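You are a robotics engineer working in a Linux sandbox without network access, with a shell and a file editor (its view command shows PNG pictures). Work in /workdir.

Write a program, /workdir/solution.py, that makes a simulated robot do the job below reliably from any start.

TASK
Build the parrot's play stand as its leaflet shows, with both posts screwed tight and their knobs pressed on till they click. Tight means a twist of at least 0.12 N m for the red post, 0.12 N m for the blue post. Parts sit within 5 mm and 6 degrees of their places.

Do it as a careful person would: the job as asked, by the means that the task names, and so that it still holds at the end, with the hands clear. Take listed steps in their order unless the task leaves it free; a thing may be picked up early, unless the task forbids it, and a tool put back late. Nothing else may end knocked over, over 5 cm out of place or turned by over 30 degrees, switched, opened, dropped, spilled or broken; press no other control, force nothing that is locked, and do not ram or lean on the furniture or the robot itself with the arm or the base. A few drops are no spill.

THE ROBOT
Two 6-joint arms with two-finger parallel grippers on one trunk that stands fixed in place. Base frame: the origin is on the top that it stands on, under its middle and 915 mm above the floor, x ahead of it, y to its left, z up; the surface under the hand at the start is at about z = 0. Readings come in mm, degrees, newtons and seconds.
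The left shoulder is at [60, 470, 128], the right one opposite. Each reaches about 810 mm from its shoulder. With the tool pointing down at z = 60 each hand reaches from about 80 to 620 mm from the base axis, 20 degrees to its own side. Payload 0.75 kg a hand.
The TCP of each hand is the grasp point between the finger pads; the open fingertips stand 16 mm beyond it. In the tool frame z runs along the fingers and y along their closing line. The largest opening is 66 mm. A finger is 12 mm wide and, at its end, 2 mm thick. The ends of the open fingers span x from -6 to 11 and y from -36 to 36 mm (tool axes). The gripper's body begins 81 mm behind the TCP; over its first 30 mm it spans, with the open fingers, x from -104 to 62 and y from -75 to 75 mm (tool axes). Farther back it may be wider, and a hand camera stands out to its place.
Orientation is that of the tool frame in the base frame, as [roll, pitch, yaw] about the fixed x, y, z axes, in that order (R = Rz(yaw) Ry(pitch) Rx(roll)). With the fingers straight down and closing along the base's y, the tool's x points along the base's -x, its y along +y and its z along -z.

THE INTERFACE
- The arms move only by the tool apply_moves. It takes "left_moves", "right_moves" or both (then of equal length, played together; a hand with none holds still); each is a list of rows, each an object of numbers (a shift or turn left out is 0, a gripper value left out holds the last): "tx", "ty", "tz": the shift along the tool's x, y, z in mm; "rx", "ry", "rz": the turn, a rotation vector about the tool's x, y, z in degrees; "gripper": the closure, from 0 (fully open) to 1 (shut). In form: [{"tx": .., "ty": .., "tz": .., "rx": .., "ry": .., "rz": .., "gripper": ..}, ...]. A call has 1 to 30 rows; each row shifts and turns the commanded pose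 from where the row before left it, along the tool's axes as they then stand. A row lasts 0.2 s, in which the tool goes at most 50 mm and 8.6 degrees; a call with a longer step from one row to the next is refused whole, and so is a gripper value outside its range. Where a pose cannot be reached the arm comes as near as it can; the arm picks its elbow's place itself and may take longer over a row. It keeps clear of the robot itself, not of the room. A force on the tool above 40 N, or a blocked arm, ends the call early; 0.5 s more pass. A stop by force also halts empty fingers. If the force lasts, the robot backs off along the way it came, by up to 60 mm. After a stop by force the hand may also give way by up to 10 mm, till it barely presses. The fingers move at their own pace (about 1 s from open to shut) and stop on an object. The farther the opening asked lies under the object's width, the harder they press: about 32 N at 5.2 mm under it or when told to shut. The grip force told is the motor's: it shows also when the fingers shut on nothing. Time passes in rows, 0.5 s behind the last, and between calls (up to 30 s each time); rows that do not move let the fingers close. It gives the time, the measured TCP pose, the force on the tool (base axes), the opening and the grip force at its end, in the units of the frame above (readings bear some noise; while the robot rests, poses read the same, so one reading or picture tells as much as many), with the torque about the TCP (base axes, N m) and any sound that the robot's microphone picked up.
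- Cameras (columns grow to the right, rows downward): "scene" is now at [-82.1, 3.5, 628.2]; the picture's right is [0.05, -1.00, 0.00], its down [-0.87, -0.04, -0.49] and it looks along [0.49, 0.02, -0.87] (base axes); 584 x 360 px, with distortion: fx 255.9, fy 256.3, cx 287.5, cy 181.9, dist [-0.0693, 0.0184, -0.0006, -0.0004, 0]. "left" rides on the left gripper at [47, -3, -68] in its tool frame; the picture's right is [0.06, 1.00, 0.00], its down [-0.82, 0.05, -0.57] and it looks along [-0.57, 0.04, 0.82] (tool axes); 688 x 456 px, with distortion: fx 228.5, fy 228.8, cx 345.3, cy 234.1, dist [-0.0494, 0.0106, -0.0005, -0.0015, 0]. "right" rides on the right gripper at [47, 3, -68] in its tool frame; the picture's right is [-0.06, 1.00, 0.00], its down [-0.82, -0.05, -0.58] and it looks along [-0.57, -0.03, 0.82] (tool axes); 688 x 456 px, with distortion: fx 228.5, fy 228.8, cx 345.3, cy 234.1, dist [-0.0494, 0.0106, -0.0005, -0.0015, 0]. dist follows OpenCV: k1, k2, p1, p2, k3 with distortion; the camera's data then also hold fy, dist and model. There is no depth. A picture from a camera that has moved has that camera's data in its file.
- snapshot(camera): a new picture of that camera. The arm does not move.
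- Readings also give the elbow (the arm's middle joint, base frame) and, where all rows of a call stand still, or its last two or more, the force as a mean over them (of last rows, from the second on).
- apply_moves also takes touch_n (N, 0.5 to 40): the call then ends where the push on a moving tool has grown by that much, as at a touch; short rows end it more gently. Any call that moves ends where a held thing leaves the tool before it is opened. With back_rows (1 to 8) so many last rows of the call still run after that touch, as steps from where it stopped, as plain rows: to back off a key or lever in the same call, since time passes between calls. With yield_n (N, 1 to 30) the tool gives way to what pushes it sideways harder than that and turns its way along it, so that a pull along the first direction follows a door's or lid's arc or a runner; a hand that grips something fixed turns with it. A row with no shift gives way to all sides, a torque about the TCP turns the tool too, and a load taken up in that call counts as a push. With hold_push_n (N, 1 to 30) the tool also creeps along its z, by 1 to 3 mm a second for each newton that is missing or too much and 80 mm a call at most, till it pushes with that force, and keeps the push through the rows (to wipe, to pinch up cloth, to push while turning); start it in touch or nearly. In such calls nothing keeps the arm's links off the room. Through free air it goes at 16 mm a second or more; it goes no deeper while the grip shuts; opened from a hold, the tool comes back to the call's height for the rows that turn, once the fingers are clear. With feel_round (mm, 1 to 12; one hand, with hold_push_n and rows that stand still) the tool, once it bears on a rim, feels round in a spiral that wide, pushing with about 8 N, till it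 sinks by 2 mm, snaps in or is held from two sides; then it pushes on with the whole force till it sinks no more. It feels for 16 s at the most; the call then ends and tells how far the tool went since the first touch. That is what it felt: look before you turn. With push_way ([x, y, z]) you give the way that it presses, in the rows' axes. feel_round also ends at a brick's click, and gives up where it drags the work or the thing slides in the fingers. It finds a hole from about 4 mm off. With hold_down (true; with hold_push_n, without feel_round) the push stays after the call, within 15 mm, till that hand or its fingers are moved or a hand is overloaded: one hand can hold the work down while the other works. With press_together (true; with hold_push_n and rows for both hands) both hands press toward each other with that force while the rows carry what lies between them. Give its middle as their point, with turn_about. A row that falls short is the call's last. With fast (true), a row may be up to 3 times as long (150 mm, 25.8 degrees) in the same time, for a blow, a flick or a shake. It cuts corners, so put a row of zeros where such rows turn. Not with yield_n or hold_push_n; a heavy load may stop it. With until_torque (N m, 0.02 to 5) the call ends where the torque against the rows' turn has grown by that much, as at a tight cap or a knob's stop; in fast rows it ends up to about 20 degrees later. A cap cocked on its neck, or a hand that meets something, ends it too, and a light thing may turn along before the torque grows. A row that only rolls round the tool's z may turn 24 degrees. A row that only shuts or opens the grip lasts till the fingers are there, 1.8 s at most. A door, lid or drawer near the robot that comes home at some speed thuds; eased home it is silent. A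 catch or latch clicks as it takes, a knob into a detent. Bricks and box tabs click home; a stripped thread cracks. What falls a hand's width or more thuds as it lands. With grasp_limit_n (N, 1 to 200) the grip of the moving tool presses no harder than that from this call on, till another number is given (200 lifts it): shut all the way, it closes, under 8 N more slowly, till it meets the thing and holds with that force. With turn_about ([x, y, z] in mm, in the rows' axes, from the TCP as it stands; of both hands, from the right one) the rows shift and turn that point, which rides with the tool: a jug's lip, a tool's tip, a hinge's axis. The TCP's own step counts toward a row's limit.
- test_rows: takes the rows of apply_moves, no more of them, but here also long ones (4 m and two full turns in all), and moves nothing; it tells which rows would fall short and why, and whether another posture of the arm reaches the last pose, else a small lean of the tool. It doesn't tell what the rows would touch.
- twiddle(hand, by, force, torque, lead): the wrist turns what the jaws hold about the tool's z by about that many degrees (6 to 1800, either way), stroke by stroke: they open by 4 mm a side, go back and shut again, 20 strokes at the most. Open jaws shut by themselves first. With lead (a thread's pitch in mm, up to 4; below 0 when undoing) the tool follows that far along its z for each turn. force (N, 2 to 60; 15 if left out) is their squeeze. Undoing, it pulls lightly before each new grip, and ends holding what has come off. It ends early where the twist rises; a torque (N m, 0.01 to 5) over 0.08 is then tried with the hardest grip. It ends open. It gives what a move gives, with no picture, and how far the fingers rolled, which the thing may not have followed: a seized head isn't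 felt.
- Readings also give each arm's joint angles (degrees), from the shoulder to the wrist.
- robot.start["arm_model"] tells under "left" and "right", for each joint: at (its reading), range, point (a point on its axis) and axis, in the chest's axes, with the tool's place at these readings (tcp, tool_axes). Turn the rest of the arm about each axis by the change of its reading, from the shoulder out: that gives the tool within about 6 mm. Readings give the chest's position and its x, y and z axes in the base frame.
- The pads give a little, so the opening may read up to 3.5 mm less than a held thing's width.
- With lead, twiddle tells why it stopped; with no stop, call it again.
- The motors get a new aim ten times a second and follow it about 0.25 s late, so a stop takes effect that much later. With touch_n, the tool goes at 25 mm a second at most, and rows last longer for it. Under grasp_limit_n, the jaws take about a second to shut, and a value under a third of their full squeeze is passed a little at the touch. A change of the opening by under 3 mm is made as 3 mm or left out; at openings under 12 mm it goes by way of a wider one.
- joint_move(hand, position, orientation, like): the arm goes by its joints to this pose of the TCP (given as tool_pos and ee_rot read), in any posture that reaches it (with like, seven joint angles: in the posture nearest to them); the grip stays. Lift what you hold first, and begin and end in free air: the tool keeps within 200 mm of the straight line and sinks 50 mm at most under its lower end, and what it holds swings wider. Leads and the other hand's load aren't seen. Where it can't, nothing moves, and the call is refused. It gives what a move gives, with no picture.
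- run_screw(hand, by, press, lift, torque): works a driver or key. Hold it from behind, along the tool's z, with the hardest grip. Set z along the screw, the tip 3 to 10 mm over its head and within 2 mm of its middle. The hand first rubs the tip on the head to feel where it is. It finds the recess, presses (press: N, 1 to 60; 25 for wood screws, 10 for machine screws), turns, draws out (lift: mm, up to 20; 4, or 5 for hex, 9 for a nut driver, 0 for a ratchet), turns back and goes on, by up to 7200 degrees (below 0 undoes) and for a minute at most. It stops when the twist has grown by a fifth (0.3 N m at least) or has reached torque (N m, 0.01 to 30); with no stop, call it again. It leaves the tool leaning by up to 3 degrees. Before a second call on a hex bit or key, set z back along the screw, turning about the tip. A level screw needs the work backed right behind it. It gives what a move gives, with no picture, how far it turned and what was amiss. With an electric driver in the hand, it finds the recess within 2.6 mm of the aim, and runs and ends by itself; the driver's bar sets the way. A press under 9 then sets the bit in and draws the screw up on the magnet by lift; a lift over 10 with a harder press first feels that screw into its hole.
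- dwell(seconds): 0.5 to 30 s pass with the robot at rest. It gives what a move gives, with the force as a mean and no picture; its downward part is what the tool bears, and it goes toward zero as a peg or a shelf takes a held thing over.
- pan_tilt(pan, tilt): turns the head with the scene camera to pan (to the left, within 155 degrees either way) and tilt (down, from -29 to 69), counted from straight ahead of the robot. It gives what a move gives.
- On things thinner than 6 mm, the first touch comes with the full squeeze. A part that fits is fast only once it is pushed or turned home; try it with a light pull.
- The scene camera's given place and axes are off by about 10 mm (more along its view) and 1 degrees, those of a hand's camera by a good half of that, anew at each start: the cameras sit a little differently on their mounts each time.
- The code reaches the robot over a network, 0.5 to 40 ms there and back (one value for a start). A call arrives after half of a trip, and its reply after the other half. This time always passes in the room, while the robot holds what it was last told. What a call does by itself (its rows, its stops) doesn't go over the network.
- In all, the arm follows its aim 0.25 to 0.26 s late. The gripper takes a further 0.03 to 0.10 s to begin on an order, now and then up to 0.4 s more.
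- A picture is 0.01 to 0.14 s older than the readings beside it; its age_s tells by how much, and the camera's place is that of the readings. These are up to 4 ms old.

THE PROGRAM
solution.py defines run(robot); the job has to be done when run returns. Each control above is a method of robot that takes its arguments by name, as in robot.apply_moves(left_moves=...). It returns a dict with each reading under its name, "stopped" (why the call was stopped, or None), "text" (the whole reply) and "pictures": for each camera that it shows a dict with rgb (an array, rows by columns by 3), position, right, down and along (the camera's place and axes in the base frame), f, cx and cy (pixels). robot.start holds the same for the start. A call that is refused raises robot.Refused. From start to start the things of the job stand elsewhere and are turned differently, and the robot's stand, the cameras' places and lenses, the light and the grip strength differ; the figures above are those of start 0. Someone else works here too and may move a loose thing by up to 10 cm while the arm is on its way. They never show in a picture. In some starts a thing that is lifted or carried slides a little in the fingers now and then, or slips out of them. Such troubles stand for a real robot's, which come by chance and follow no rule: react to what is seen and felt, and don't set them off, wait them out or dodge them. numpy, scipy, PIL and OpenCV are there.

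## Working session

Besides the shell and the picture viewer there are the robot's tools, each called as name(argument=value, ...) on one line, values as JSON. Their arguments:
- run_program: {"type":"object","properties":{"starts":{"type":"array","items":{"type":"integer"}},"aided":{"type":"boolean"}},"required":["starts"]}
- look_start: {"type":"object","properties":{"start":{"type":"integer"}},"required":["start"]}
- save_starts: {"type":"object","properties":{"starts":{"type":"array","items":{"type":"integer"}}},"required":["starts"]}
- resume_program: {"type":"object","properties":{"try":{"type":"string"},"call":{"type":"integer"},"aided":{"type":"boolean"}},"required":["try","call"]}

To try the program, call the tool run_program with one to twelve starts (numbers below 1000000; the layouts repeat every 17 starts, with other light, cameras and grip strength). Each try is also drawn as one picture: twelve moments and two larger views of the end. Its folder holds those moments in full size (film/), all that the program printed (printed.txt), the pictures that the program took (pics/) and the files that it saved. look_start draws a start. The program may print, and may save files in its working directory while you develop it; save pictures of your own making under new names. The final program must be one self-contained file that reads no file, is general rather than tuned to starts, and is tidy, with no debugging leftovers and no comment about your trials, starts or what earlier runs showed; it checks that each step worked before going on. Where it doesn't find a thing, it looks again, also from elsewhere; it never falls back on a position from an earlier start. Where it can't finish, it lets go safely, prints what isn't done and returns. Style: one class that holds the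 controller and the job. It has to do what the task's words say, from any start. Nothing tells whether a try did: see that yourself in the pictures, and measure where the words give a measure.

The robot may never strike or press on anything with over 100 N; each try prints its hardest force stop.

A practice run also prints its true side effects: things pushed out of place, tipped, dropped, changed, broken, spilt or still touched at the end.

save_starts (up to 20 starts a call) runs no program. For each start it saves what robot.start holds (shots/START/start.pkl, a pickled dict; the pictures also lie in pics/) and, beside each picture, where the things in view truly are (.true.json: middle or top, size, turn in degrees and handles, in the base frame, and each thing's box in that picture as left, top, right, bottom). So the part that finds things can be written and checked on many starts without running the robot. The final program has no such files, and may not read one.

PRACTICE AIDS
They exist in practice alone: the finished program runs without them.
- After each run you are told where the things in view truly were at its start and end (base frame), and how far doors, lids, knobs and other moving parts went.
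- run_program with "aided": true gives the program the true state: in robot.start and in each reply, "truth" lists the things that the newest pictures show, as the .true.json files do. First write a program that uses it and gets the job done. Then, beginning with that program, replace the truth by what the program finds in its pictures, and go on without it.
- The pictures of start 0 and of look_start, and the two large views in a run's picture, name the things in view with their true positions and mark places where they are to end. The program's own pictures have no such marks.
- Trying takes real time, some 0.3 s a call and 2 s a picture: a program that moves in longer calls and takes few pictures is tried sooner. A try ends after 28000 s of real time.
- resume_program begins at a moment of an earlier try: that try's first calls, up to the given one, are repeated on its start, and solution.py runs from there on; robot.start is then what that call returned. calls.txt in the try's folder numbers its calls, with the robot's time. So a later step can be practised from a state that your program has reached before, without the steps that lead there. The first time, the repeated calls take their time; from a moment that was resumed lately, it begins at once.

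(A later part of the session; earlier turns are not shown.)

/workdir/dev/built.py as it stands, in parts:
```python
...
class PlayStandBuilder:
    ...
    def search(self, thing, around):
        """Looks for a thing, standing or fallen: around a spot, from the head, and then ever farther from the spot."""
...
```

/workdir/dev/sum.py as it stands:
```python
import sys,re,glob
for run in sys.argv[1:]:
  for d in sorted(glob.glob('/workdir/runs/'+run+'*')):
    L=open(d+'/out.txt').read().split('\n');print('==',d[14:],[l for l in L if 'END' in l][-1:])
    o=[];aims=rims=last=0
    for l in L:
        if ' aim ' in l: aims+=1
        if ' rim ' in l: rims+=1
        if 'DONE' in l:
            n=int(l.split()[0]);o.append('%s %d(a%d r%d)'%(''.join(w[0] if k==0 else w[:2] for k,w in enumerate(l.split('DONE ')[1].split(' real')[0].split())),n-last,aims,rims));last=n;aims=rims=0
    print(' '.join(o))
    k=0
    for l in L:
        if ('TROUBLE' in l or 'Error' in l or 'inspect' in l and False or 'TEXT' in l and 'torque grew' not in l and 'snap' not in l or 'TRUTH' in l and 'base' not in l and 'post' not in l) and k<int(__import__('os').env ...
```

run_program(starts=[42,43,44,45,46,47,48,49,50,51], aided=true)

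```text
start 42: the program ran to its end; ended at 946 s after 699 calls; force stops 0; side effects: none; picture: runs/048_start42/film.png
truly, at the start (base frame, mm): play stand base middle [267.0, -90.0, 18.0], turned -90.0 degrees; ladder side middle [350.0, -372.0, 72.0], turned 4.0 degrees; ladder side middle [410.0, -368.0, 72.0], turned 4.0 degrees; ladder rung middle [246.0, -325.0, 12.0], turned -86.0 degrees; ladder rung middle [250.0, -385.0, 12.0], turned -86.0 degrees; ladder rung middle [254.0, -444.0, 12.0], turned -86.0 degrees; ladder rung middle [258.0, -504.0, 12.0], turned -86.0 degrees; treat cup middle [172.0, 318.0, 22.0], turned -85.0 degrees; treat cup middle [180.0, 228.0, 22.0], turned -85.0 degrees; yellow chew ring middle [398.0, -489.0, 13.0], turned -86.0 degrees; green chew ring middle [265.0, 200.0, 13.0], turned -85.0 degrees; perch middle [275.0, 138.0, 14.0], turned 5.0 degrees; red post middle [345.0, 332.0, 111.0], turned -85.0 degrees; red knob middle [256.0, 335.0, 18.0], turned -85.0 degrees; blue post middle [351.0, 257.0, 111.0], turned -85.0 degrees; blue knob middle [261.0, 273.0, 18.0], turned -85.0 degrees
truly, at the end (base frame, mm): play stand base middle [265.0, -90.0, 18.0], turned -91.0 degrees; ladder side middle [235.0, -45.0, 77.0], turned -91.0 degrees; ladder side middle [234.0, -135.0, 77.0], turned -91.0 degrees; ladder rung middle [182.0, -89.0, 52.0], turned -1.0 degrees; ladder rung middle [217.0, -90.0, 80.0], turned -1.0 degrees; ladder rung middle [252.0, -90.0, 108.0], turned 0.0 degrees; ladder rung middle [287.0, -91.0, 136.0], turned -1.0 degrees; treat cup middle [207.0, -190.0, 43.0], turned 90.0 degrees; treat cup middle [211.0, 13.0, 43.0], turned -101.0 degrees; yellow chew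 ring middle [339.0, 17.0, 34.0], turned -130.0 degrees; green chew ring middle [335.0, -200.0, 34.0], turned -175.0 degrees; perch middle [336.0, -92.0, 195.0], turned -91.0 degrees; red post middle [338.0, 16.0, 115.0], turned -25.0 degrees; red knob middle [338.0, 16.0, 218.0], turned -118.0 degrees; blue post middle [335.0, -199.0, 115.0], turned 153.0 degrees; blue knob middle [335.0, -199.0, 218.0], turned -146.0 degrees
Trouble with the yellow ring: the right arm finds no clear way
Trouble with the cup 2: the cup 2 has not stayed in its place
The play stand is built.

start 43: the program ran to its end; ended at 896 s after 647 calls; force stops 0; side effects: none; picture: runs/048_start43/film.png
truly, at the start (base frame, mm): play stand base middle [267.0, -90.0, 18.0], turned -90.0 degrees; ladder side middle [342.0, -345.0, 72.0], turned -1.0 degrees; ladder side middle [402.0, -347.0, 72.0], turned -1.0 degrees; ladder rung middle [244.0, -289.0, 12.0], turned -91.0 degrees; ladder rung middle [242.0, -349.0, 12.0], turned -91.0 degrees; ladder rung middle [241.0, -409.0, 12.0], turned -91.0 degrees; ladder rung middle [239.0, -469.0, 12.0], turned -91.0 degrees; treat cup middle [172.0, 305.0, 22.0], turned -90.0 degrees; treat cup middle [172.0, 215.0, 22.0], turned -90.0 degrees; yellow chew ring middle [379.0, -466.0, 13.0], turned -91.0 degrees; green chew ring middle [255.0, 180.0, 13.0], turned -90.0 degrees; perch middle [260.0, 118.0, 14.0], turned 0.0 degrees; red post middle [345.0, 306.0, 111.0], turned -90.0 degrees; red knob middle [257.0, 315.0, 18.0], turned -90.0 degrees; blue post middle [345.0, 231.0, 111.0], turned -90.0 degrees; blue knob middle [257.0, 253.0, 18.0], turned -90.0 degrees
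truly, at the end (base frame, mm): play stand base middle [264.0, -89.0, 18.0], turned -90.0 degrees; ladder side middle [235.0, -43.0, 77.0], turned -90.0 degrees; ladder side middle [234.0, -134.0, 77.0], turned -90.0 degrees; ladder rung middle [182.0, -89.0, 52.0], turned 0.0 degrees; ladder rung middle [218.0, -89.0, 80.0], turned 0.0 degrees; ladder rung middle [287.0, -90.0, 136.0], turned 0.0 degrees; ladder rung middle [253.0, -89.0, 108.0], turned 0.0 degrees; treat cup middle [209.0, 15.0, 43.0], turned -105.0 degrees; treat cup middle [211.0, -190.0, 43.0], turned -60.0 degrees; yellow chew ring middle [336.0, 19.0, 34.0], turned -125.0 degrees; green chew ring middle [335.0, -197.0, 34.0], turned 135.0 degrees; perch middle [336.0, -89.0, 195.0], turned -90.0 degrees; red post middle [337.0, 19.0, 115.0], turned -26.0 degrees; red knob middle [337.0, 19.0, 218.0], turned -104.0 degrees; blue post middle [336.0, -197.0, 115.0], turned -121.0 degrees; blue knob middle [336.0, -197.0, 218.0], turned -123.0 degrees
truly, parts that move: second island drawer slides from 0 (shut) to 400 (open) mm: 0 at the start, 0 to 0 on the way, 0 at the end
The play stand is built.

start 44: the program ran to its end; ended at 1034 s after 722 calls; force stops 0; side effects: none; picture: runs/048_start44/film.png
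truly, at the start (base frame, mm): play stand base middle [261.0, -89.0, 18.0], turned -89.0 degrees; ladder side middle [364.0, -372.0, 72.0], turned -7.0 degrees; ladder side middle [424.0, -380.0, 72.0], turned -7.0 degrees; ladder rung middle [272.0, -306.0, 12.0], turned -97.0 degrees; ladder rung middle [264.0, -365.0, 12.0], turned -97.0 degrees; ladder rung middle [257.0, -425.0, 12.0], turned -97.0 degrees; ladder rung middle [249.0, -485.0, 12.0], turned -97.0 degrees; treat cup middle [190.0, 316.0, 22.0], turned -97.0 degrees; treat cup middle [179.0, 226.0, 22.0], turned -97.0 degrees; yellow chew ring middle [389.0, -497.0, 13.0], turned -97.0 degrees; green chew ring middle [257.0, 181.0, 13.0], turned -97.0 degrees; perch middle [254.0, 119.0, 14.0], turned -7.0 degrees; red post middle [362.0, 294.0, 111.0], turned -97.0 degrees; red knob middle [276.0, 315.0, 18.0], turned -97.0 degrees; blue post middle [353.0, 220.0, 111.0], turned -97.0 degrees; blue knob middle [268.0, 253.0, 18.0], turned -97.0 degrees
truly, at the end (base frame, mm): play stand base middle [257.0, -90.0, 18.0], turned -90.0 degrees; ladder side middle [227.0, -44.0, 77.0], turned -90.0 degrees; ladder side middle [227.0, -135.0, 77.0], turned -90.0 degrees; ladder rung middle [174.0, -89.0, 52.0], turned 0.0 degrees; ladder rung middle [210.0, -89.0, 80.0], turned 0.0 degrees; ladder rung middle [279.0, -89.0, 136.0], turned 0.0 degrees; ladder rung middle [244.0, -89.0, 108.0], turned 0.0 degrees; treat cup middle [201.0, -193.0, 43.0], turned -155.0 degrees; treat cup middle [202.0, 14.0, 43.0], turned -113.0 degrees; yellow chew ring middle [329.0, 19.0, 34.0], turned -142.0 degrees; green chew ring middle [328.0, -197.0, 34.0], turned 124.0 degrees; perch middle [328.0,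 -89.0, 195.0], turned -90.0 degrees; red post middle [329.0, 18.0, 115.0], turned -86.0 degrees; red knob middle [329.0, 18.0, 218.0], turned -128.0 degrees; blue post middle [329.0, -198.0, 115.0], turned -104.0 degrees; blue knob middle [329.0, -198.0, 218.0], turned -157.0 degrees
The play stand is built.

start 45: the program ran to its end; ended at 894 s after 660 calls; force stops 0; side effects: none; picture: runs/048_start45/film.png
truly, at the start (base frame, mm): play stand base middle [267.0, -91.0, 18.0], turned -89.0 degrees; ladder side middle [355.0, -372.0, 72.0], turned 4.0 degrees; ladder side middle [415.0, -368.0, 72.0], turned 4.0 degrees; ladder rung middle [252.0, -326.0, 12.0], turned -86.0 degrees; ladder rung middle [256.0, -386.0, 12.0], turned -86.0 degrees; ladder rung middle [261.0, -446.0, 12.0], turned -86.0 degrees; ladder rung middle [265.0, -505.0, 12.0], turned -86.0 degrees; treat cup middle [197.0, 327.0, 22.0], turned -93.0 degrees; treat cup middle [193.0, 237.0, 22.0], turned -93.0 degrees; yellow chew ring middle [404.0, -489.0, 13.0], turned -86.0 degrees; green chew ring middle [275.0, 199.0, 13.0], turned -93.0 degrees; perch middle [277.0, 136.0, 14.0], turned -3.0 degrees; red post middle [370.0, 319.0, 111.0], turned -93.0 degrees; red knob middle [283.0, 333.0, 18.0], turned -93.0 degrees; blue post middle [367.0, 244.0, 111.0], turned -93.0 degrees; blue knob middle [280.0, 271.0, 18.0], turned -93.0 degrees
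truly, at the end (base frame, mm): play stand base middle [264.0, -89.0, 18.0], turned -89.0 degrees; ladder side middle [235.0, -135.0, 77.0], turned -89.0 degrees; ladder side middle [233.0, -44.0, 77.0], turned -89.0 degrees; ladder rung middle [181.0, -90.0, 52.0], turned 1.0 degrees; ladder rung middle [216.0, -91.0, 80.0], turned 1.0 degrees; ladder rung middle [251.0, -88.0, 108.0], turned 1.0 degrees; ladder rung middle [286.0, -90.0, 136.0], turned 1.0 degrees; treat cup middle [211.0, -193.0, 43.0], turned -149.0 degrees; treat cup middle [208.0, 12.0, 43.0], turned -122.0 degrees; yellow chew ring middle [334.0, 21.0, 34.0], turned -115.0 degrees; green chew ring middle [338.0, -196.0, 34.0], turned -155.0 degrees; perch middle [336.0, -88.0, 195.0], turned 91.0 degrees; red post middle [334.0, 20.0, 115.0], turned -45.0 degrees; red knob middle [334.0, 20.0, 218.0], turned -122.0 degrees; blue post middle [337.0, -196.0, 115.0], turned -122.0 degrees; blue knob middle [337.0, -196.0, 218.0], turned -135.0 degrees
The play stand is built.

start 46: the program ran to its end; ended at 897 s after 695 calls; force stops 0; side effects: none; picture: runs/048_start46/film.png
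truly, at the start (base frame, mm): play stand base middle [225.0, -79.0, 18.0], turned 7.0 degrees; ladder side middle [334.0, -352.0, 72.0], turned 9.0 degrees; ladder side middle [393.0, -343.0, 72.0], turned 9.0 degrees; ladder rung middle [227.0, -315.0, 12.0], turned -81.0 degrees; ladder rung middle [236.0, -374.0, 12.0], turned -81.0 degrees; ladder rung middle [246.0, -434.0, 12.0], turned -81.0 degrees; ladder rung middle [256.0, -493.0, 12.0], turned -81.0 degrees; treat cup middle [151.0, 290.0, 22.0], turned -91.0 degrees; treat cup middle [149.0, 200.0, 22.0], turned -91.0 degrees; yellow chew ring middle [393.0, -464.0, 13.0], turned -81.0 degrees; green chew ring middle [232.0, 164.0, 13.0], turned -91.0 degrees; perch middle [236.0, 102.0, 14.0], turned -1.0 degrees; red post middle [324.0, 287.0, 111.0], turned -91.0 degrees; red knob middle [236.0, 299.0, 18.0], turned -91.0 degrees; blue post middle [323.0, 212.0, 111.0], turned -91.0 degrees; blue knob middle [235.0, 237.0, 18.0], turned -91.0 degrees
truly, at the end (base frame, mm): play stand base middle [222.0, -77.0, 18.0], turned 10.0 degrees; ladder side middle [182.0, -114.0, 77.0], turned 10.0 degrees; ladder side middle [271.0, -99.0, 77.0], turned 10.0 degrees; ladder rung middle [236.0, -158.0, 52.0], turned -80.0 degrees; ladder rung middle [230.0, -124.0, 80.0], turned -80.0 degrees; ladder rung middle [224.0, -89.0, 108.0], turned -80.0 degrees; ladder rung middle [219.0, -55.0, 136.0], turned -80.0 degrees; treat cup middle [330.0, -114.0, 43.0], turned 174.0 degrees; treat cup middle [129.0, -148.0, 43.0], turned -172.0 degrees; yellow chew ring middle [103.0, -23.0, 34.0], turned -27.0 degrees; green chew ring middle [315.0, 11.0, 34.0], turned 68.0 degrees; perch middle [209.0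, -7.0, 195.0], turned 10.0 degrees; red post middle [103.0, -24.0, 115.0], turned -141.0 degrees; red knob middle [103.0, -24.0, 218.0], turned -127.0 degrees; blue post middle [316.0, 12.0, 115.0], turned -80.0 degrees; blue knob middle [316.0, 12.0, 218.0], turned -111.0 degrees
The play stand is built.

start 47: the program ran to its end; ended at 873 s after 641 calls; force stops 0; side effects: none; picture: runs/048_start47/film.png
truly, at the start (base frame, mm): play stand base middle [267.0, -90.0, 18.0], turned -90.0 degrees; ladder side middle [343.0, -355.0, 72.0], turned 2.0 degrees; ladder side middle [403.0, -353.0, 72.0], turned 2.0 degrees; ladder rung middle [241.0, -304.0, 12.0], turned -88.0 degrees; ladder rung middle [243.0, -364.0, 12.0], turned -88.0 degrees; ladder rung middle [245.0, -424.0, 12.0], turned -88.0 degrees; ladder rung middle [247.0, -484.0, 12.0], turned -88.0 degrees; treat cup middle [144.0, 309.0, 22.0], turned -84.0 degrees; treat cup middle [154.0, 219.0, 22.0], turned -84.0 degrees; yellow chew ring middle [387.0, -473.0, 13.0], turned -88.0 degrees; green chew ring middle [240.0, 194.0, 13.0], turned -84.0 degrees; perch middle [252.0, 132.0, 14.0], turned 6.0 degrees; red post middle [316.0, 328.0, 111.0], turned -84.0 degrees; red knob middle [228.0, 328.0, 18.0], turned -84.0 degrees; blue post middle [324.0, 253.0, 111.0], turned -84.0 degrees; blue knob middle [234.0, 266.0, 18.0], turned -84.0 degrees
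truly, at the end (base frame, mm): play stand base middle [262.0, -88.0, 18.0], turned -89.0 degrees; ladder side middle [232.0, -43.0, 77.0], turned -89.0 degrees; ladder side middle [233.0, -133.0, 77.0], turned -89.0 degrees; ladder rung middle [180.0, -89.0, 52.0], turned 1.0 degrees; ladder rung middle [215.0, -88.0, 80.0], turned 1.0 degrees; ladder rung middle [285.0, -89.0, 136.0], turned 1.0 degrees; ladder rung middle [250.0, -89.0, 108.0], turned 1.0 degrees; treat cup middle [206.0, 14.0, 43.0], turned -98.0 degrees; treat cup middle [209.0, -191.0, 43.0], turned -67.0 degrees; yellow chew ring middle [333.0, 21.0, 34.0], turned -128.0 degrees; green chew ring middle [335.0, -196.0, 34.0], turned 143.0 degrees; perch middle [335.0, -87.0, 195.0], turned -90.0 degrees; red post middle [333.0, 21.0, 115.0], turned -19.0 degrees; red knob middle [333.0, 21.0, 218.0], turned -67.0 degrees; blue post middle [335.0, -195.0, 115.0], turned 142.0 degrees; blue knob middle [335.0, -195.0, 218.0], turned -127.0 degrees
truly, parts that move: second island drawer slides from 0 (shut) to 400 (open) mm: 0 at the start, 0 to 0 on the way, 0 at the end
The play stand is built.

start 48: the program ran to its end; ended at 1097 s after 840 calls; force stops 1, the hardest at 40 N; side effects: none; picture: runs/048_start48/film.png
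truly, at the start (base frame, mm): play stand base middle [267.0, -90.0, 18.0], turned -90.0 degrees; ladder side middle [368.0, -375.0, 72.0], turned 11.0 degrees; ladder side middle [427.0, -364.0, 72.0], turned 11.0 degrees; ladder rung middle [259.0, -341.0, 12.0], turned -79.0 degrees; ladder rung middle [271.0, -400.0, 12.0], turned -79.0 degrees; ladder rung middle [282.0, -459.0, 12.0], turned -79.0 degrees; ladder rung middle [293.0, -517.0, 12.0], turned -79.0 degrees; treat cup middle [162.0, 304.0, 22.0], turned -90.0 degrees; treat cup middle [162.0, 214.0, 22.0], turned -90.0 degrees; yellow chew ring middle [429.0, -486.0, 13.0], turned -79.0 degrees; green chew ring middle [245.0, 179.0, 13.0], turned -90.0 degrees; perch middle [250.0, 117.0, 14.0], turned 0.0 degrees; red post middle [335.0, 304.0, 111.0], turned -90.0 degrees; red knob middle [247.0, 314.0, 18.0], turned -90.0 degrees; blue post middle [335.0, 229.0, 111.0], turned -90.0 degrees; blue knob middle [247.0, 252.0, 18.0], turned -90.0 degrees
truly, at the end (base frame, mm): play stand base middle [263.0, -89.0, 18.0], turned -90.0 degrees; ladder side middle [234.0, -43.0, 77.0], turned -90.0 degrees; ladder side middle [233.0, -134.0, 77.0], turned -90.0 degrees; ladder rung middle [181.0, -88.0, 52.0], turned 0.0 degrees; ladder rung middle [216.0, -88.0, 80.0], turned 0.0 degrees; ladder rung middle [251.0, -89.0, 108.0], turned 0.0 degrees; ladder rung middle [286.0, -88.0, 136.0], turned 0.0 degrees; treat cup middle [208.0, 15.0, 43.0], turned -105.0 degrees; treat cup middle [209.0, -190.0, 43.0], turned -60.0 degrees; yellow chew ring middle [334.0, 19.0, 34.0], turned -85.0 degrees; green chew ring middle [334.0, -196.0, 34.0], turned 136.0 degrees; perch middle [336.0, -88.0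, 195.0], turned -90.0 degrees; red post middle [335.0, 19.0, 115.0], turned 27.0 degrees; red knob middle [335.0, 19.0, 218.0], turned -105.0 degrees; blue post middle [335.0, -197.0, 115.0], turned -104.0 degrees; blue knob middle [335.0, -197.0, 218.0], turned -150.0 degrees
truly, parts that move: second island drawer slides from 0 (shut) to 400 (open) mm: 0 at the start, 0 to 0 on the way, 0 at the end
Trouble with the side 2: the side 2 does not go in
Trouble with the side 2: stopped in row 11 (right hand): the force on the tool passed its limit at 40 N (the readings are from after the stop); the commanded pose is now the measured one
The play stand is built.

start 49: the program ran to its end; ended at 859 s after 623 calls; force stops 0; side effects: none; picture: runs/048_start49/film.png
truly, at the start (base frame, mm): play stand base middle [267.0, -90.0, 18.0], turned -90.0 degrees; ladder side middle [361.0, -371.0, 72.0], turned -3.0 degrees; ladder side middle [421.0, -375.0, 72.0], turned -3.0 degrees; ladder rung middle [264.0, -312.0, 12.0], turned -93.0 degrees; ladder rung middle [261.0, -372.0, 12.0], turned -93.0 degrees; ladder rung middle [258.0, -432.0, 12.0], turned -93.0 degrees; ladder rung middle [255.0, -492.0, 12.0], turned -93.0 degrees; treat cup middle [186.0, 328.0, 22.0], turned -99.0 degrees; treat cup middle [172.0, 239.0, 22.0], turned -99.0 degrees; yellow chew ring middle [395.0, -493.0, 13.0], turned -93.0 degrees; green chew ring middle [249.0, 192.0, 13.0], turned -99.0 degrees; perch middle [244.0, 130.0, 14.0], turned -9.0 degrees; red post middle [357.0, 301.0, 111.0], turned -99.0 degrees; red knob middle [272.0, 325.0, 18.0], turned -99.0 degrees; blue post middle [346.0, 227.0, 111.0], turned -99.0 degrees; blue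 knob middle [262.0, 264.0, 18.0], turned -99.0 degrees
truly, at the end (base frame, mm): play stand base middle [263.0, -87.0, 18.0], turned -90.0 degrees; ladder side middle [233.0, -41.0, 77.0], turned -90.0 degrees; ladder side middle [233.0, -132.0, 77.0], turned -90.0 degrees; ladder rung middle [180.0, -87.0, 52.0], turned 0.0 degrees; ladder rung middle [286.0, -87.0, 136.0], turned 0.0 degrees; ladder rung middle [251.0, -87.0, 108.0], turned 0.0 degrees; ladder rung middle [215.0, -87.0, 80.0], turned 0.0 degrees; treat cup middle [208.0, 17.0, 43.0], turned -129.0 degrees; treat cup middle [209.0, -188.0, 43.0], turned -69.0 degrees; yellow chew ring middle [335.0, 20.0, 34.0], turned -108.0 degrees; green chew ring middle [334.0, -195.0, 34.0], turned 126.0 degrees; perch middle [334.0, -88.0, 195.0], turned -90.0 degrees; red post middle [335.0, 21.0, 115.0], turned -41.0 degrees; red knob middle [335.0, 21.0, 218.0], turned -129.0 degrees; blue post middle [334.0, -195.0, 115.0], turned -107.0 degrees; blue knob middle [334.0, -195.0, 218.0], turned -157.0 degrees
The play stand is built.

start 50: the program ran to its end; ended at 933 s after 681 calls; force stops 0; side effects: none; picture: runs/048_start50/film.png
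truly, at the start (base frame, mm): play stand base middle [267.0, -90.0, 18.0], turned -90.0 degrees; ladder side middle [339.0, -372.0, 72.0], turned 15.0 degrees; ladder side middle [397.0, -356.0, 72.0], turned 15.0 degrees; ladder rung middle [228.0, -345.0, 12.0], turned -75.0 degrees; ladder rung middle [244.0, -403.0, 12.0], turned -75.0 degrees; ladder rung middle [259.0, -461.0, 12.0], turned -75.0 degrees; ladder rung middle [274.0, -519.0, 12.0], turned -75.0 degrees; treat cup middle [154.0, 306.0, 22.0], turned -83.0 degrees; treat cup middle [165.0, 217.0, 22.0], turned -83.0 degrees; yellow chew ring middle [408.0, -477.0, 13.0], turned -75.0 degrees; green chew ring middle [252.0, 192.0, 13.0], turned -83.0 degrees; perch middle [264.0, 131.0, 14.0], turned 7.0 degrees; red post middle [326.0, 327.0, 111.0], turned -83.0 degrees; red knob middle [237.0, 327.0, 18.0], turned -83.0 degrees; blue post middle [335.0, 253.0, 111.0], turned -83.0 degrees; blue knob middle [245.0, 265.0, 18.0], turned -83.0 degrees
truly, at the end (base frame, mm): play stand base middle [261.0, -89.0, 18.0], turned -91.0 degrees; ladder side middle [231.0, -134.0, 77.0], turned -91.0 degrees; ladder side middle [233.0, -44.0, 77.0], turned -91.0 degrees; ladder rung middle [179.0, -88.0, 52.0], turned -1.0 degrees; ladder rung middle [215.0, -89.0, 80.0], turned -1.0 degrees; ladder rung middle [249.0, -90.0, 108.0], turned -1.0 degrees; ladder rung middle [285.0, -89.0, 136.0], turned -1.0 degrees; treat cup middle [210.0, 14.0, 43.0], turned -99.0 degrees; treat cup middle [205.0, -189.0, 43.0], turned -54.0 degrees; yellow chew ring middle [336.0, 18.0, 34.0], turned -107.0 degrees; green chew ring middle [332.0, -198.0, 34.0], turned 141.0 degrees; perch middle [334.0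, -91.0, 195.0], turned -91.0 degrees; red post middle [336.0, 17.0, 115.0], turned -25.0 degrees; red knob middle [336.0, 17.0, 218.0], turned -97.0 degrees; blue post middle [331.0, -199.0, 115.0], turned 157.0 degrees; blue knob middle [331.0, -199.0, 218.0], turned -147.0 degrees
truly, parts that move: second island drawer slides from 0 (shut) to 400 (open) mm: 0 at the start, 0 to 0 on the way, 0 at the end
The play stand is built.

start 51: the program ran to its end; ended at 1053 s after 808 calls; force stops 0; side effects: none; picture: runs/048_start51/film.png
truly, at the start (base frame, mm): play stand base middle [263.0, -74.0, 18.0], turned -173.0 degrees; ladder side middle [358.0, -336.0, 72.0], turned 15.0 degrees; ladder side middle [416.0, -321.0, 72.0], turned 15.0 degrees; ladder rung middle [247.0, -310.0, 12.0], turned -75.0 degrees; ladder rung middle [263.0, -368.0, 12.0], turned -75.0 degrees; ladder rung middle [278.0, -426.0, 12.0], turned -75.0 degrees; ladder rung middle [294.0, -484.0, 12.0], turned -75.0 degrees; treat cup middle [191.0, 311.0, 22.0], turned -91.0 degrees; treat cup middle [190.0, 221.0, 22.0], turned -91.0 degrees; yellow chew ring middle [427.0, -442.0, 13.0], turned -75.0 degrees; green chew ring middle [273.0, 185.0, 13.0], turned -91.0 degrees; perch middle [277.0, 123.0, 14.0], turned -1.0 degrees; red post middle [364.0, 309.0, 111.0], turned -91.0 degrees; red knob middle [276.0, 320.0, 18.0], turned -91.0 degrees; blue post middle [363.0, 234.0, 111.0], turned -91.0 degrees; blue knob middle [276.0, 258.0, 18.0], turned -91.0 degrees
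truly, at the end (base frame, mm): play stand base middle [259.0, -79.0, 18.0], turned -174.0 degrees; ladder side middle [301.0, -45.0, 77.0], turned -174.0 degrees; ladder side middle [211.0, -55.0, 77.0], turned -174.0 degrees; ladder rung middle [250.0, 3.0, 52.0], turned -84.0 degrees; ladder rung middle [253.0, -33.0, 80.0], turned -84.0 degrees; ladder rung middle [259.0, -67.0, 108.0], turned 96.0 degrees; ladder rung middle [262.0, -102.0, 136.0], turned -83.0 degrees; treat cup middle [150.0, -36.0, 43.0], turned -55.0 degrees; treat cup middle [355.0, -14.0, 43.0], turned -159.0 degrees; yellow chew ring middle [373.0, -138.0, 34.0], turned -174.0 degrees; green chew ring middle [159.0, -163.0, 34.0], turned -44.0 degrees; perch middle [267.0, -150.0, 195.0], turned 6.0 degrees; red post middle [374.0, -139.0, 115.0], turned -26.0 degrees; red knob middle [374.0, -139.0, 218.0], turned -10.0 degrees; blue post middle [160.0, -163.0, 115.0], turned 76.0 degrees; blue knob middle [160.0, -163.0, 218.0], turned -8.0 degrees
Trouble with the yellow ring: the yellow ring has not stayed in its place
Trouble with the side 1: the side 1 does not go in
The play stand is built.
```

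```bash
cd /workdir && K=8 python3 dev/sum.py 048 | cut -c1-250; echo; grep -h "twist 0.1[37]" runs/048*/out.txt | cut -c1-80 | awk '{printf "%s %s %s %s %s | ", $4,$5,$6,$7,$8} END{print ""}'; grep -h "in hand\|slid \[" runs/048*/out.txt | python3 -c "
import sys,re,numpy as np
for l in sys.stdin:
    v=[float(x) for x in re.search(r'\[(.*?)\]',l).group(1).split()]
    if np.abs(v[:3]).max()>6 or np.abs(v[3:]).max()>6: print(l.strip())
" | head -40; grep -c MOVED runs/048*/out.txt
```

```text
== 048_start42 [' 699   946 END real 1827']
rpo 95(a3 r2) bpo 67(a2 r2) yri 55(a4 r4) gri 46(a5 r3) p 35(a2 r3) rkn 46(a3 r2) bkn 62(a3 r3) s1 39(a6 r2) s2 59(a5 r8) r1 22(a2 r2) r2 22(a2 r3) r3 26(a4 r2) r4 25(a3 r2) c1 23(a2 r2) c2 70(a6 r4)
 176   268 TROUBLE the right arm finds no clear way
 404   545    TRUTH blue knob [ 335. -200.  218.] -146.0 0
 664   892    TRUTH treat cup [ 208. -193.   43.] -118.0 0
 666   895 TROUBLE the cup 2 has not stayed in its place
== 048_start43 [' 647   896 END real 1722']
rpo 93(a4 r3) bpo 73(a2 r2) yri 48(a4 r4) gri 49(a5 r3) p 40(a3 r3) rkn 43(a2 r2) bkn 49(a4 r2) s1 40(a3 r5) s2 38(a3 r4) r1 26(a2 r3) r2 30(a4 r3) r3 25(a2 r3) r4 30(a3 r3) c1 25(a2 r2) c2 31(a4 r2)
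 306   419    TRUTH blue knob [238. 176.  18.] -94.0 0
== 048_start44 [' 722  1034 END real 1855']
rpo 126(a2 r2) bpo 76(a3 r2) yri 48(a5 r3) gri 49(a5 r3) p 35(a2 r3) rkn 47(a3 r2) bkn 61(a3 r2) s1 45(a4 r5) s2 44(a3 r5) r1 25(a3 r2) r2 26(a3 r2) r3 28(a4 r2) r4 25(a3 r3) c1 23(a2 r3) c2 57(a2 r2)
== 048_start45 [' 660   894 END real 1767']
rpo 86(a2 r2) bpo 83(a4 r3) yri 45(a4 r3) gri 57(a6 r3) p 32(a2 r2) rkn 47(a3 r2) bkn 62(a2 r3) s1 37(a2 r5) s2 38(a2 r5) r1 22(a2 r2) r2 24(a3 r3) r3 24(a3 r2) r4 25(a2 r3) c1 21(a2 r2) c2 50(a4 r3)
== 048_start46 [' 695   897 END real 1773']
rpo 89(a2 r2) bpo 80(a2 r2) yri 52(a5 r3) gri 44(a4 r3) p 36(a4 r3) rkn 43(a3 r2) bkn 39(a2 r2) s1 40(a3 r5) s2 94(a10 r16) r1 21(a2 r2) r2 20(a2 r2) r3 22(a2 r3) r4 22(a3 r2) c1 42(a2 r2) c2 44(a3 r2)
== 048_start47 [' 641   873 END real 1669']
rpo 95(a3 r2) bpo 75(a3 r2) yri 47(a4 r3) gri 47(a5 r3) p 41(a4 r3) rkn 48(a2 r2) bkn 62(a3 r2) s1 38(a2 r5) s2 39(a3 r4) r1 24(a3 r2) r2 24(a3 r2) r3 24(a3 r2) r4 23(a3 r2) c1 21(a2 r2) c2 26(a3 r2)
== 048_start48 [' 840  1097 END real 2307']
rpo 95(a2 r2) bpo 78(a4 r3) yri 46(a4 r3) gri 49(a5 r3) p 32(a1 r3) rkn 41(a3 r2) bkn 68(a3 r3) s1 58(a5 r9) s2 215(a20 r33) r1 28(a2 r2) r2 22(a2 r2) r3 22(a2 r2) r4 25(a2 r3) c1 29(a2 r3) c2 25(a3 r2)
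 621   803 TROUBLE the side 2 does not go in
 623   805    TEXT apply_moves the right upper arm leant on something, up to 39 N | hardest press of base, trunk or arm so far: 39 N | stopped in row 
 624   811    TEXT dwell the right upper arm leant on something, up to 6 N | hardest press of base, trunk or arm so far: 39 N
 624   812 TROUBLE stopped in row 11 (right hand): the force on the tool passed its limit at 40 N (the readings are from after the stop); the commande
 625   812    TEXT apply_moves hardest press of base, trunk or arm so far: 39 N
 626   813    TEXT joint_move hardest press of base, trunk or arm so far: 39 N
 627   814    TEXT apply_moves hardest press of base, trunk or arm so far: 39 N
 628   819    TEXT apply_moves hardest press of base, trunk or arm so far: 39 N
== 048_start49 [' 623   859 END real 1633']
rpo 92(a4 r2) bpo 69(a2 r2) yri 48(a4 r4) gri 49(a5 r3) p 38(a4 r2) rkn 44(a2 r2) bkn 61(a3 r2) s1 40(a3 r5) s2 33(a3 r2) r1 22(a2 r2) r2 21(a2 r2) r3 23(a2 r3) r4 26(a3 r2) c1 21(a2 r2) c2 29(a3 r2)
== 048_start50 [' 681   933 END real 1854']
rpo 103(a2 r3) bpo 80(a4 r2) yri 48(a4 r4) gri 49(a5 r3) p 38(a1 r5) rkn 48(a3 r3) bkn 70(a4 r3) s1 39(a2 r5) s2 57(a4 r8) r1 24(a2 r2) r2 22(a2 r2) r3 24(a3 r2) r4 21(a2 r2) c1 23(a2 r2) c2 28(a3 r2)
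 421   558    TRUTH blue knob [ 331. -199.  219.] -146.0 0
== 048_start51 [' 808  1052 END real 2207']
rpo 90(a3 r3) bpo 78(a2 r2) yri 53(a4 r3) gri 50(a4 r5) p 41(a3 r4) rkn 53(a4 r2) bkn 53(a4 r2) s1 183(a19 r33) s2 45(a2 r5) r1 28(a2 r2) r2 26(a2 r4) r3 25(a2 r2) r4 29(a2 r3) c1 25(a3 r2) c2 22(a2 r2)
 213   308 TROUBLE the yellow ring has not stayed in its place
 401   534    TRUTH blue knob [ 160. -163.  219.] -8.0 0
 569   724 TROUBLE the side 1 does not go in

0.17 7.4 -0.22 True -1.04 | 0.17 16.0 -0.2 True -0.82 | 0.17 3.7 -0.24 True -0.77 | 0.17 3.6 -0.19 True -0.96 | 0.17 1.8 -0.27 True -0.95 | 0.17 7.7 -0.27 True -0.98 | 0.17 8.0 -0.31 True -0.23 | 0.17 7.4 -0.34 True -1.21 | 0.17 20.7 -0.23 True -0.6 | 0.17 2.7 -0.22 True -0.61 | 0.17 2.0 -0.22 True -0.44 | 0.17 6.6 -0.23 True -0.69 | 0.17 10.1 -0.25 True -0.65 | 0.17 13.3 -0.27 True -0.99 | 0.17 7.7 -0.23 True -0.63 | 0.17 10.4 -0.27 True -0.56 | 0.17 6.8 -0.31 True -0.89 | 0.17 14.7 -0.25 True -1.0 | 0.17 20.2 -0.21 True -0.76 | 0.17 12.7 -0.33 True 0.23 | 
459   640 slid [ 0.42 -2.28  7.96  1.57  2.07 -0.07] 0.95 81.92
454   664 slid [ 4.05 -0.63 13.15  0.56  4.35 -0.03] 0.88 58.0
479   648 in hand [-6.88  0.3  -2.71 -0.1  -2.81 -0.27]
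runs/048_start42/out.txt:0
runs/048_start43/out.txt:1
runs/048_start44/out.txt:0
runs/048_start45/out.txt:0
runs/048_start46/out.txt:0
runs/048_start47/out.txt:0
runs/048_start48/out.txt:0
runs/048_start49/out.txt:0
runs/048_start50/out.txt:0
runs/048_start51/out.txt:0
```

```bash
cd /workdir && awk '$1>=615 && $1<=636' runs/048_start48/out.txt | cut -c1-260; sed -n '618,632p' runs/048_start48/calls.txt | cut -c1-300; ls runs/048_start48/film; cat dev/mv.py; python3 dev/mv.py 048_start48 615 632 | cut -c1-200
```

```text
 615   798   look left [-0.08  0.07 -0.03  0.   -0.   -0.  ] bb:90/196 yr:76/55 pp:100/47 s1:91/119 s2:87/97
 615   798 rim [-2.32  0.66 -2.33 -0.66 -0.56  1.04 -2.01] -0.74
 617   802   look right [ 0.19 -0.06  0.53  0.01 -0.01  0.03] bb:92/82 s1:89/39 s2:74/35
 618   802   look left [-0.07  0.01 -0.06  0.   -0.01  0.  ] bb:91/211 yr:76/55 pp:100/50 s1:95/119 s2:92/90
 618   802 rim [-0.91 -0.49 -0.92  0.13 -0.97  0.52 -2.69] -2.04
 620   803   look right [ 0.19 -0.04  0.13  0.02 -0.01 -0.01] bb:89/88 s1:81/48 s2:74/35
 621   803   look left [-0.07 -0.04 -0.11  0.01 -0.01 -0.  ] bb:91/233 yr:78/54 pp:90/36 s1:93/119 s2:90/115
 621   803 TROUBLE the side 2 does not go in
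 621   803 CHECKPOINT trouble real 1725
 623   805    TEXT apply_moves the right upper arm leant on something, up to 39 N | hardest press of base, trunk or arm so far: 39 N | stopped in row 11 (right hand): the force on the tool passed its limit at 40 N (the readings are from after the stop); the co
 624   811    TEXT dwell the right upper arm leant on something, up to 6 N | hardest press of base, trunk or arm so far: 39 N
 624   812 TROUBLE stopped in row 11 (right hand): the force on the tool passed its limit at 40 N (the readings are from after the stop); the commanded pose is now the measured one
 624   812 CHECKPOINT trouble real 1742
 625   812    TEXT apply_moves hardest press of base, trunk or arm so far: 39 N
 626   813    TEXT joint_move hardest press of base, trunk or arm so far: 39 N
 627   814    TEXT apply_moves hardest press of base, trunk or arm so far: 39 N
 628   819    TEXT apply_moves hardest press of base, trunk or arm so far: 39 N
 629   821    TEXT apply_moves hardest press of base, trunk or arm so far: 39 N
 630   824   look left [-0.11  0.77 -0.11  0.16 -0.05  0.1 ] bb:86/341 rp:92/56 bp:94/49 rk:88/25 bk:92/20 yr:83/51 gr:72/30 pp:94/112 s1:92/115 s2:94/102
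 631   824    TEXT apply_moves hardest press of base, trunk or arm so far: 39 N
 632   831    TEXT apply_moves hardest press of base, trunk or arm so far: 39 N
 633   833   look right [ 0.36  1.35  0.29 -0.11 -0.02  0.01] bb:96/79 s1:100/44 s2:75/29
 633   833 slid [ 0.06  0.96 -1.33  0.01 -0.08 -0.61] 0.76 29.0
 634   833   look right [ 0.11  0.11  0.01 -0.   -0.   -0.03] bb:91/80 s1:100/39 s2:78/28
 634   833   miss [ 0.37 -1.76  0.36 -0.8  -0.55  0.18 11.09] 1.8
 635   833    TEXT apply_moves hardest press of base, trunk or arm so far: 39 N
 636   835   look right [-0.05 -0.24  0.01 -0.05  0.    0.  ] bb:95/66 s1:100/36 s2:78/28
 636   835   miss [ 0.64  2.03  0.63  2.8  -0.55  0.35  2.63] 2.87
618 802.3 s snapshot
619 803.4 s apply_moves
620 803.4 s snapshot
621 803.8 s snapshot
622 805.3 s apply_moves
623 810.8 s apply_moves
624 812.3 s dwell
625 813.2 s apply_moves
626 814.0 s joint_move
627 819.4 s apply_moves
628 821.3 s apply_moves
629 823.5 s apply_moves
630 823.5 s snapshot
631 831.2 s apply_moves
632 833.0 s apply_moves
00_0s.png
01_42s.png
02_96s.png
03_147s.png
04_240s.png
05_353s.png
06_490s.png
07_609s.png
08_731s.png
09_885s.png
10_976s.png
11_1097s.png
import pickle,sys,numpy as np
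np.set_printoptions(precision=0,suppress=True,linewidth=170)
M=pickle.load(open('/workdir/runs/%s/moves.pkl'%sys.argv[1],'rb'))
for m in M:
    if int(sys.argv[2])<=m[7]<=int(sys.argv[3]): print(m[7],m[0],m[6],'from',m[1],'to',m[2][-1],'got',m[3],m[5] or '')
619 right 2 from [  65.   19.   89.   -9.   85. -117.] to [  65.   19.   88.   -9.   86. -117.] got [  65.   19.   88.   -9.   87. -117.] 
622 right 4 from [  65.   19.   88.   -9.   87. -117.] to [  65.   18.   85.   -9.   91. -118.] got [  65.   18.   85.   -9.   91. -118.] 
624 right 40 from [  65.   18.   85.   -9.   91. -118.] to [ -8. -32. 100.  -2.  95.  -1.] got [  71.  -26.  133.  -20.  113. -123.] stopped in row 11 (right hand): the force on the tool passed its li
625 right 2 from [  71.  -26.  133.  -20.  113. -123.] to [  71.  -26.  133.  -20.  113. -123.] got [  71.  -26.  133.  -20.  113. -123.] 
628 right 31 from [  71.  -26.  133.  -20.  112. -123.] to [ -8. -32. 100.  -2.  95.  -1.] got [ -8. -32. 100.  -2.  95.  -1.] 
629 left 8 from [-83.   2. 102.  10.  54. -29.] to [-66.  10.  64.  -4.  91.   9.] got [-66.  10.  63.  -4.  92.   9.] 
632 right 30 from [ -8. -32. 100.  -2.  95.  -1.] to [  74.   11.   97.  -15.   73. -104.] got [  74.   11.   97.  -15.   73. -104.] 
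```

View /workdir/runs/048_start48/film.png

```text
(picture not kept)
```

```bash
cd /workdir && awk '/DONE side 1/{f=1} /DONE side 2/{f=0} f' runs/048_start48/out.txt | grep -v ' look \| miss \|TEXT\|scene' | cut -c1-130 | head -75
```

```text
 467   624 CHECKPOINT DONE side 1 real 1227
 468   624 way side 2 2.27 right [ 0.  14.5 85. ]
 472   641 at hand 0.93 114.08
 477   646 gripped side 2 7.0 25.8
 479   648 in hand [-6.88  0.3  -2.71 -0.1  -2.81 -0.27]
 483   665 slid [-0.08 -0.17  0.06  0.19  0.   -0.02] 0.59 34.0
 483   665 CHECKPOINT hover real 1290
 486   670   aim [ 2.55  5.05  2.49  3.65  9.68 -2.84 12.84] 5.66
 489   674   aim [ 0.66 -3.87  0.66 -3.58  0.06 -0.09  7.32] 3.93
 492   675   aim [ 0.9   0.53  0.9   0.83  0.88 -0.1   6.47] 1.22
 495   677 rim [-0.76  2.11 -0.76  1.22  0.31  0.36 -0.1 ] 0.34
 498   681 rim [-0.85 -0.92 -0.84 -1.69  0.3   0.41 -0.1 ] 0.4
 501   686 rim [-0.96 -0.77 -0.97 -0.67  0.03  0.53 -0.2 ] 0.44
 504   690 rim [-1.21 -0.17 -1.23  0.59 -0.09  0.79  0.02] 0.99
 507   692   aim [-1.77  0.15 -1.8   0.88 -0.53  0.76  5.78] 2.01
 510   693   aim [-0.12  0.73 -0.12  0.8  -0.52  0.2   6.33] 0.81
 513   695 rim [ 0.26  1.07  0.26  1.09 -1.    0.03  0.51] 0.56
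 516   699 rim [-0.08 -1.15 -0.07 -1.54 -1.1   0.12  0.41] 0.57
 519   704 rim [-0.34 -0.3  -0.35 -0.38 -1.53  0.33  0.44] 0.86
 522   708 rim [-0.24  0.16 -0.24  0.44 -1.78  0.27  0.43] 0.79
 525   709   aim [-0.85  0.68 -0.86  0.76 -2.03  0.26  4.35] 1.15
 528   711   aim [-0.   -1.3   0.   -1.47 -0.24 -0.11  3.42] 1.47
 531   713 rim [-0.28  0.54 -0.27  0.18 -0.17  0.23  0.75] 1.03
 534   717 rim [-1.07 -1.88 -1.07 -2.1  -0.44  0.48  0.47] 1.06
 537   721 rim [-1.52 -0.95 -1.53 -0.97 -0.75  0.73  0.26] 1.16
 540   726 rim [-1.19 -1.18 -1.22  0.27 -1.57  0.71 -0.13] 0.77
 543   727   aim [-1.96 -2.05 -1.98 -0.7  -1.24  0.27  5.29] 2.84
 546   729   aim [-0.99 -0.5  -0.99 -0.39 -0.85 -0.01  5.66] 1.11
 549   731 rim [ 0.27  1.52  0.25  2.13 -1.23 -0.77 -0.28] 0.65
 552   735 rim [ 0.31 -1.36  0.28 -1.12 -1.52 -1.18 -0.7 ] 0.73
 555   739 rim [ 0.43 -1.05  0.39 -1.13 -1.72 -1.25 -0.75] 0.76
 558   744 rim [ 0.47 -0.79  0.43 -0.29 -1.89 -1.29 -0.7 ] 0.85
 561   745   aim [ 2.25  2.33  2.24  2.4  -1.69 -1.28  7.01] 3.28
 564   747   aim [-1.88  0.51 -1.88  0.44  0.01 -0.38  5.61] 1.95
 567   749   aim [-0.32  0.95 -0.32  1.1   0.21 -0.75  5.63] 1.15
 570   750 rim [-1.63  0.1  -1.63 -0.41 -0.68  0.3   0.32] 0.7
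 573   755 rim [-1.81 -2.26 -1.81 -2.32 -0.87  0.45  0.44] 1.01
 576   759 rim [-1.42 -2.76 -1.45 -1.56 -1.84  0.62  0.27] 1.07
 579   763 rim [-1.64  0.46 -1.7   0.14 -2.17  1.7  -0.96] 1.14
 582   765   aim [-6.44  4.49 -6.58  1.86 -1.16  2.07  7.95] 7.85
 585   767   aim [-0.4  -1.24 -0.4  -1.95 -0.22  0.11  6.97] 1.99
 588   769   aim [-0.53  0.06 -0.53 -0.46  0.06 -0.02  6.75] 0.7
 591   771 rim [-0.78  1.4  -0.78  0.82 -0.47  0.5   1.14] 1.76
 594   775 rim [ 0.19 -1.79  0.19 -1.47 -0.65  0.08  0.51] 0.62
 597   779 rim [ 0.01 -0.94 -0.01  0.08 -0.81  0.28  0.49] 0.85
 600   784 rim [-0.05 -1.3  -0.08  0.22 -1.47  0.36  0.51] 0.98
 603   785   aim [ 2.23 -0.57  2.22 -0.09 -1.16  0.24  4.48] 2.3
 606   787   aim [ 0.09  1.37  0.07  1.56 -0.67  0.67  4.49] 1.56
 609   788 rim [-0.72  1.45 -0.71  0.76 -1.39 -0.13 -1.91] -1.78
 612   793 rim [-3.32  0.71 -3.37 -1.48 -0.63  1.63 -1.52] 0.47
 615   798 rim [-2.32  0.66 -2.33 -0.66 -0.56  1.04 -2.01] -0.74
 618   802 rim [-0.91 -0.49 -0.92  0.13 -0.97  0.52 -2.69] -2.04
 621   803 TROUBLE the side 2 does not go in
 621   803 CHECKPOINT trouble real 1725
 624   812 TROUBLE stopped in row 11 (right hand): the force on the tool passed its limit at 40 N (the readings are from after the
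 624   812 CHECKPOINT trouble real 1742
 633   833 slid [ 0.06  0.96 -1.33  0.01 -0.08 -0.61] 0.76 29.0
 642   839 way side 2 4.74 right [ 0.   14.83 83.75]
 645   846 at hand 0.9 138.82
 650   852 gripped side 2 7.0 26.6
 652   854 in hand [-0.11 -0.55  0.47  0.29  0.34  0.17]
 654   856 slid [ 0.13  0.11 -0.05 -0.06  0.11 -0.02] 0.93 83.0
 654   856 CHECKPOINT hover real 1829
 657   861   aim [-0.15 -1.83 -0.16 -2.36  9.78  0.34 14.45] 2.37
 660   864   aim [ 0.08 -1.69  0.08 -2.08 -0.2   0.02  4.87] 2.08
 663   865   aim [ 0.09 -0.27  0.09 -0.33  0.09  0.04  4.9 ] 0.34
 666   867 rim [-0.21  1.2  -0.21  1.43 -0.65  0.13 -0.21] -0.04
 669   872 rim [-0.06 -1.85 -0.06 -1.61 -1.14  0.16 -0.21] 0.01
 672   876 rim [ 0.03 -2.01  0.02 -1.3  -1.75  0.21 -0.41] -0.13
 675   880 rim [-0.4  -0.31 -0.4  -0.8  -1.71  0.23 -2.76] -2.45
 678   884 rim [ 0.16  0.13  0.17 -0.22 -0.15  0.24 -2.67] -2.38
 682   887 left at [-0.27  0.42  0.06  0.09  0.2  -0.05] 0.97 137.32
```

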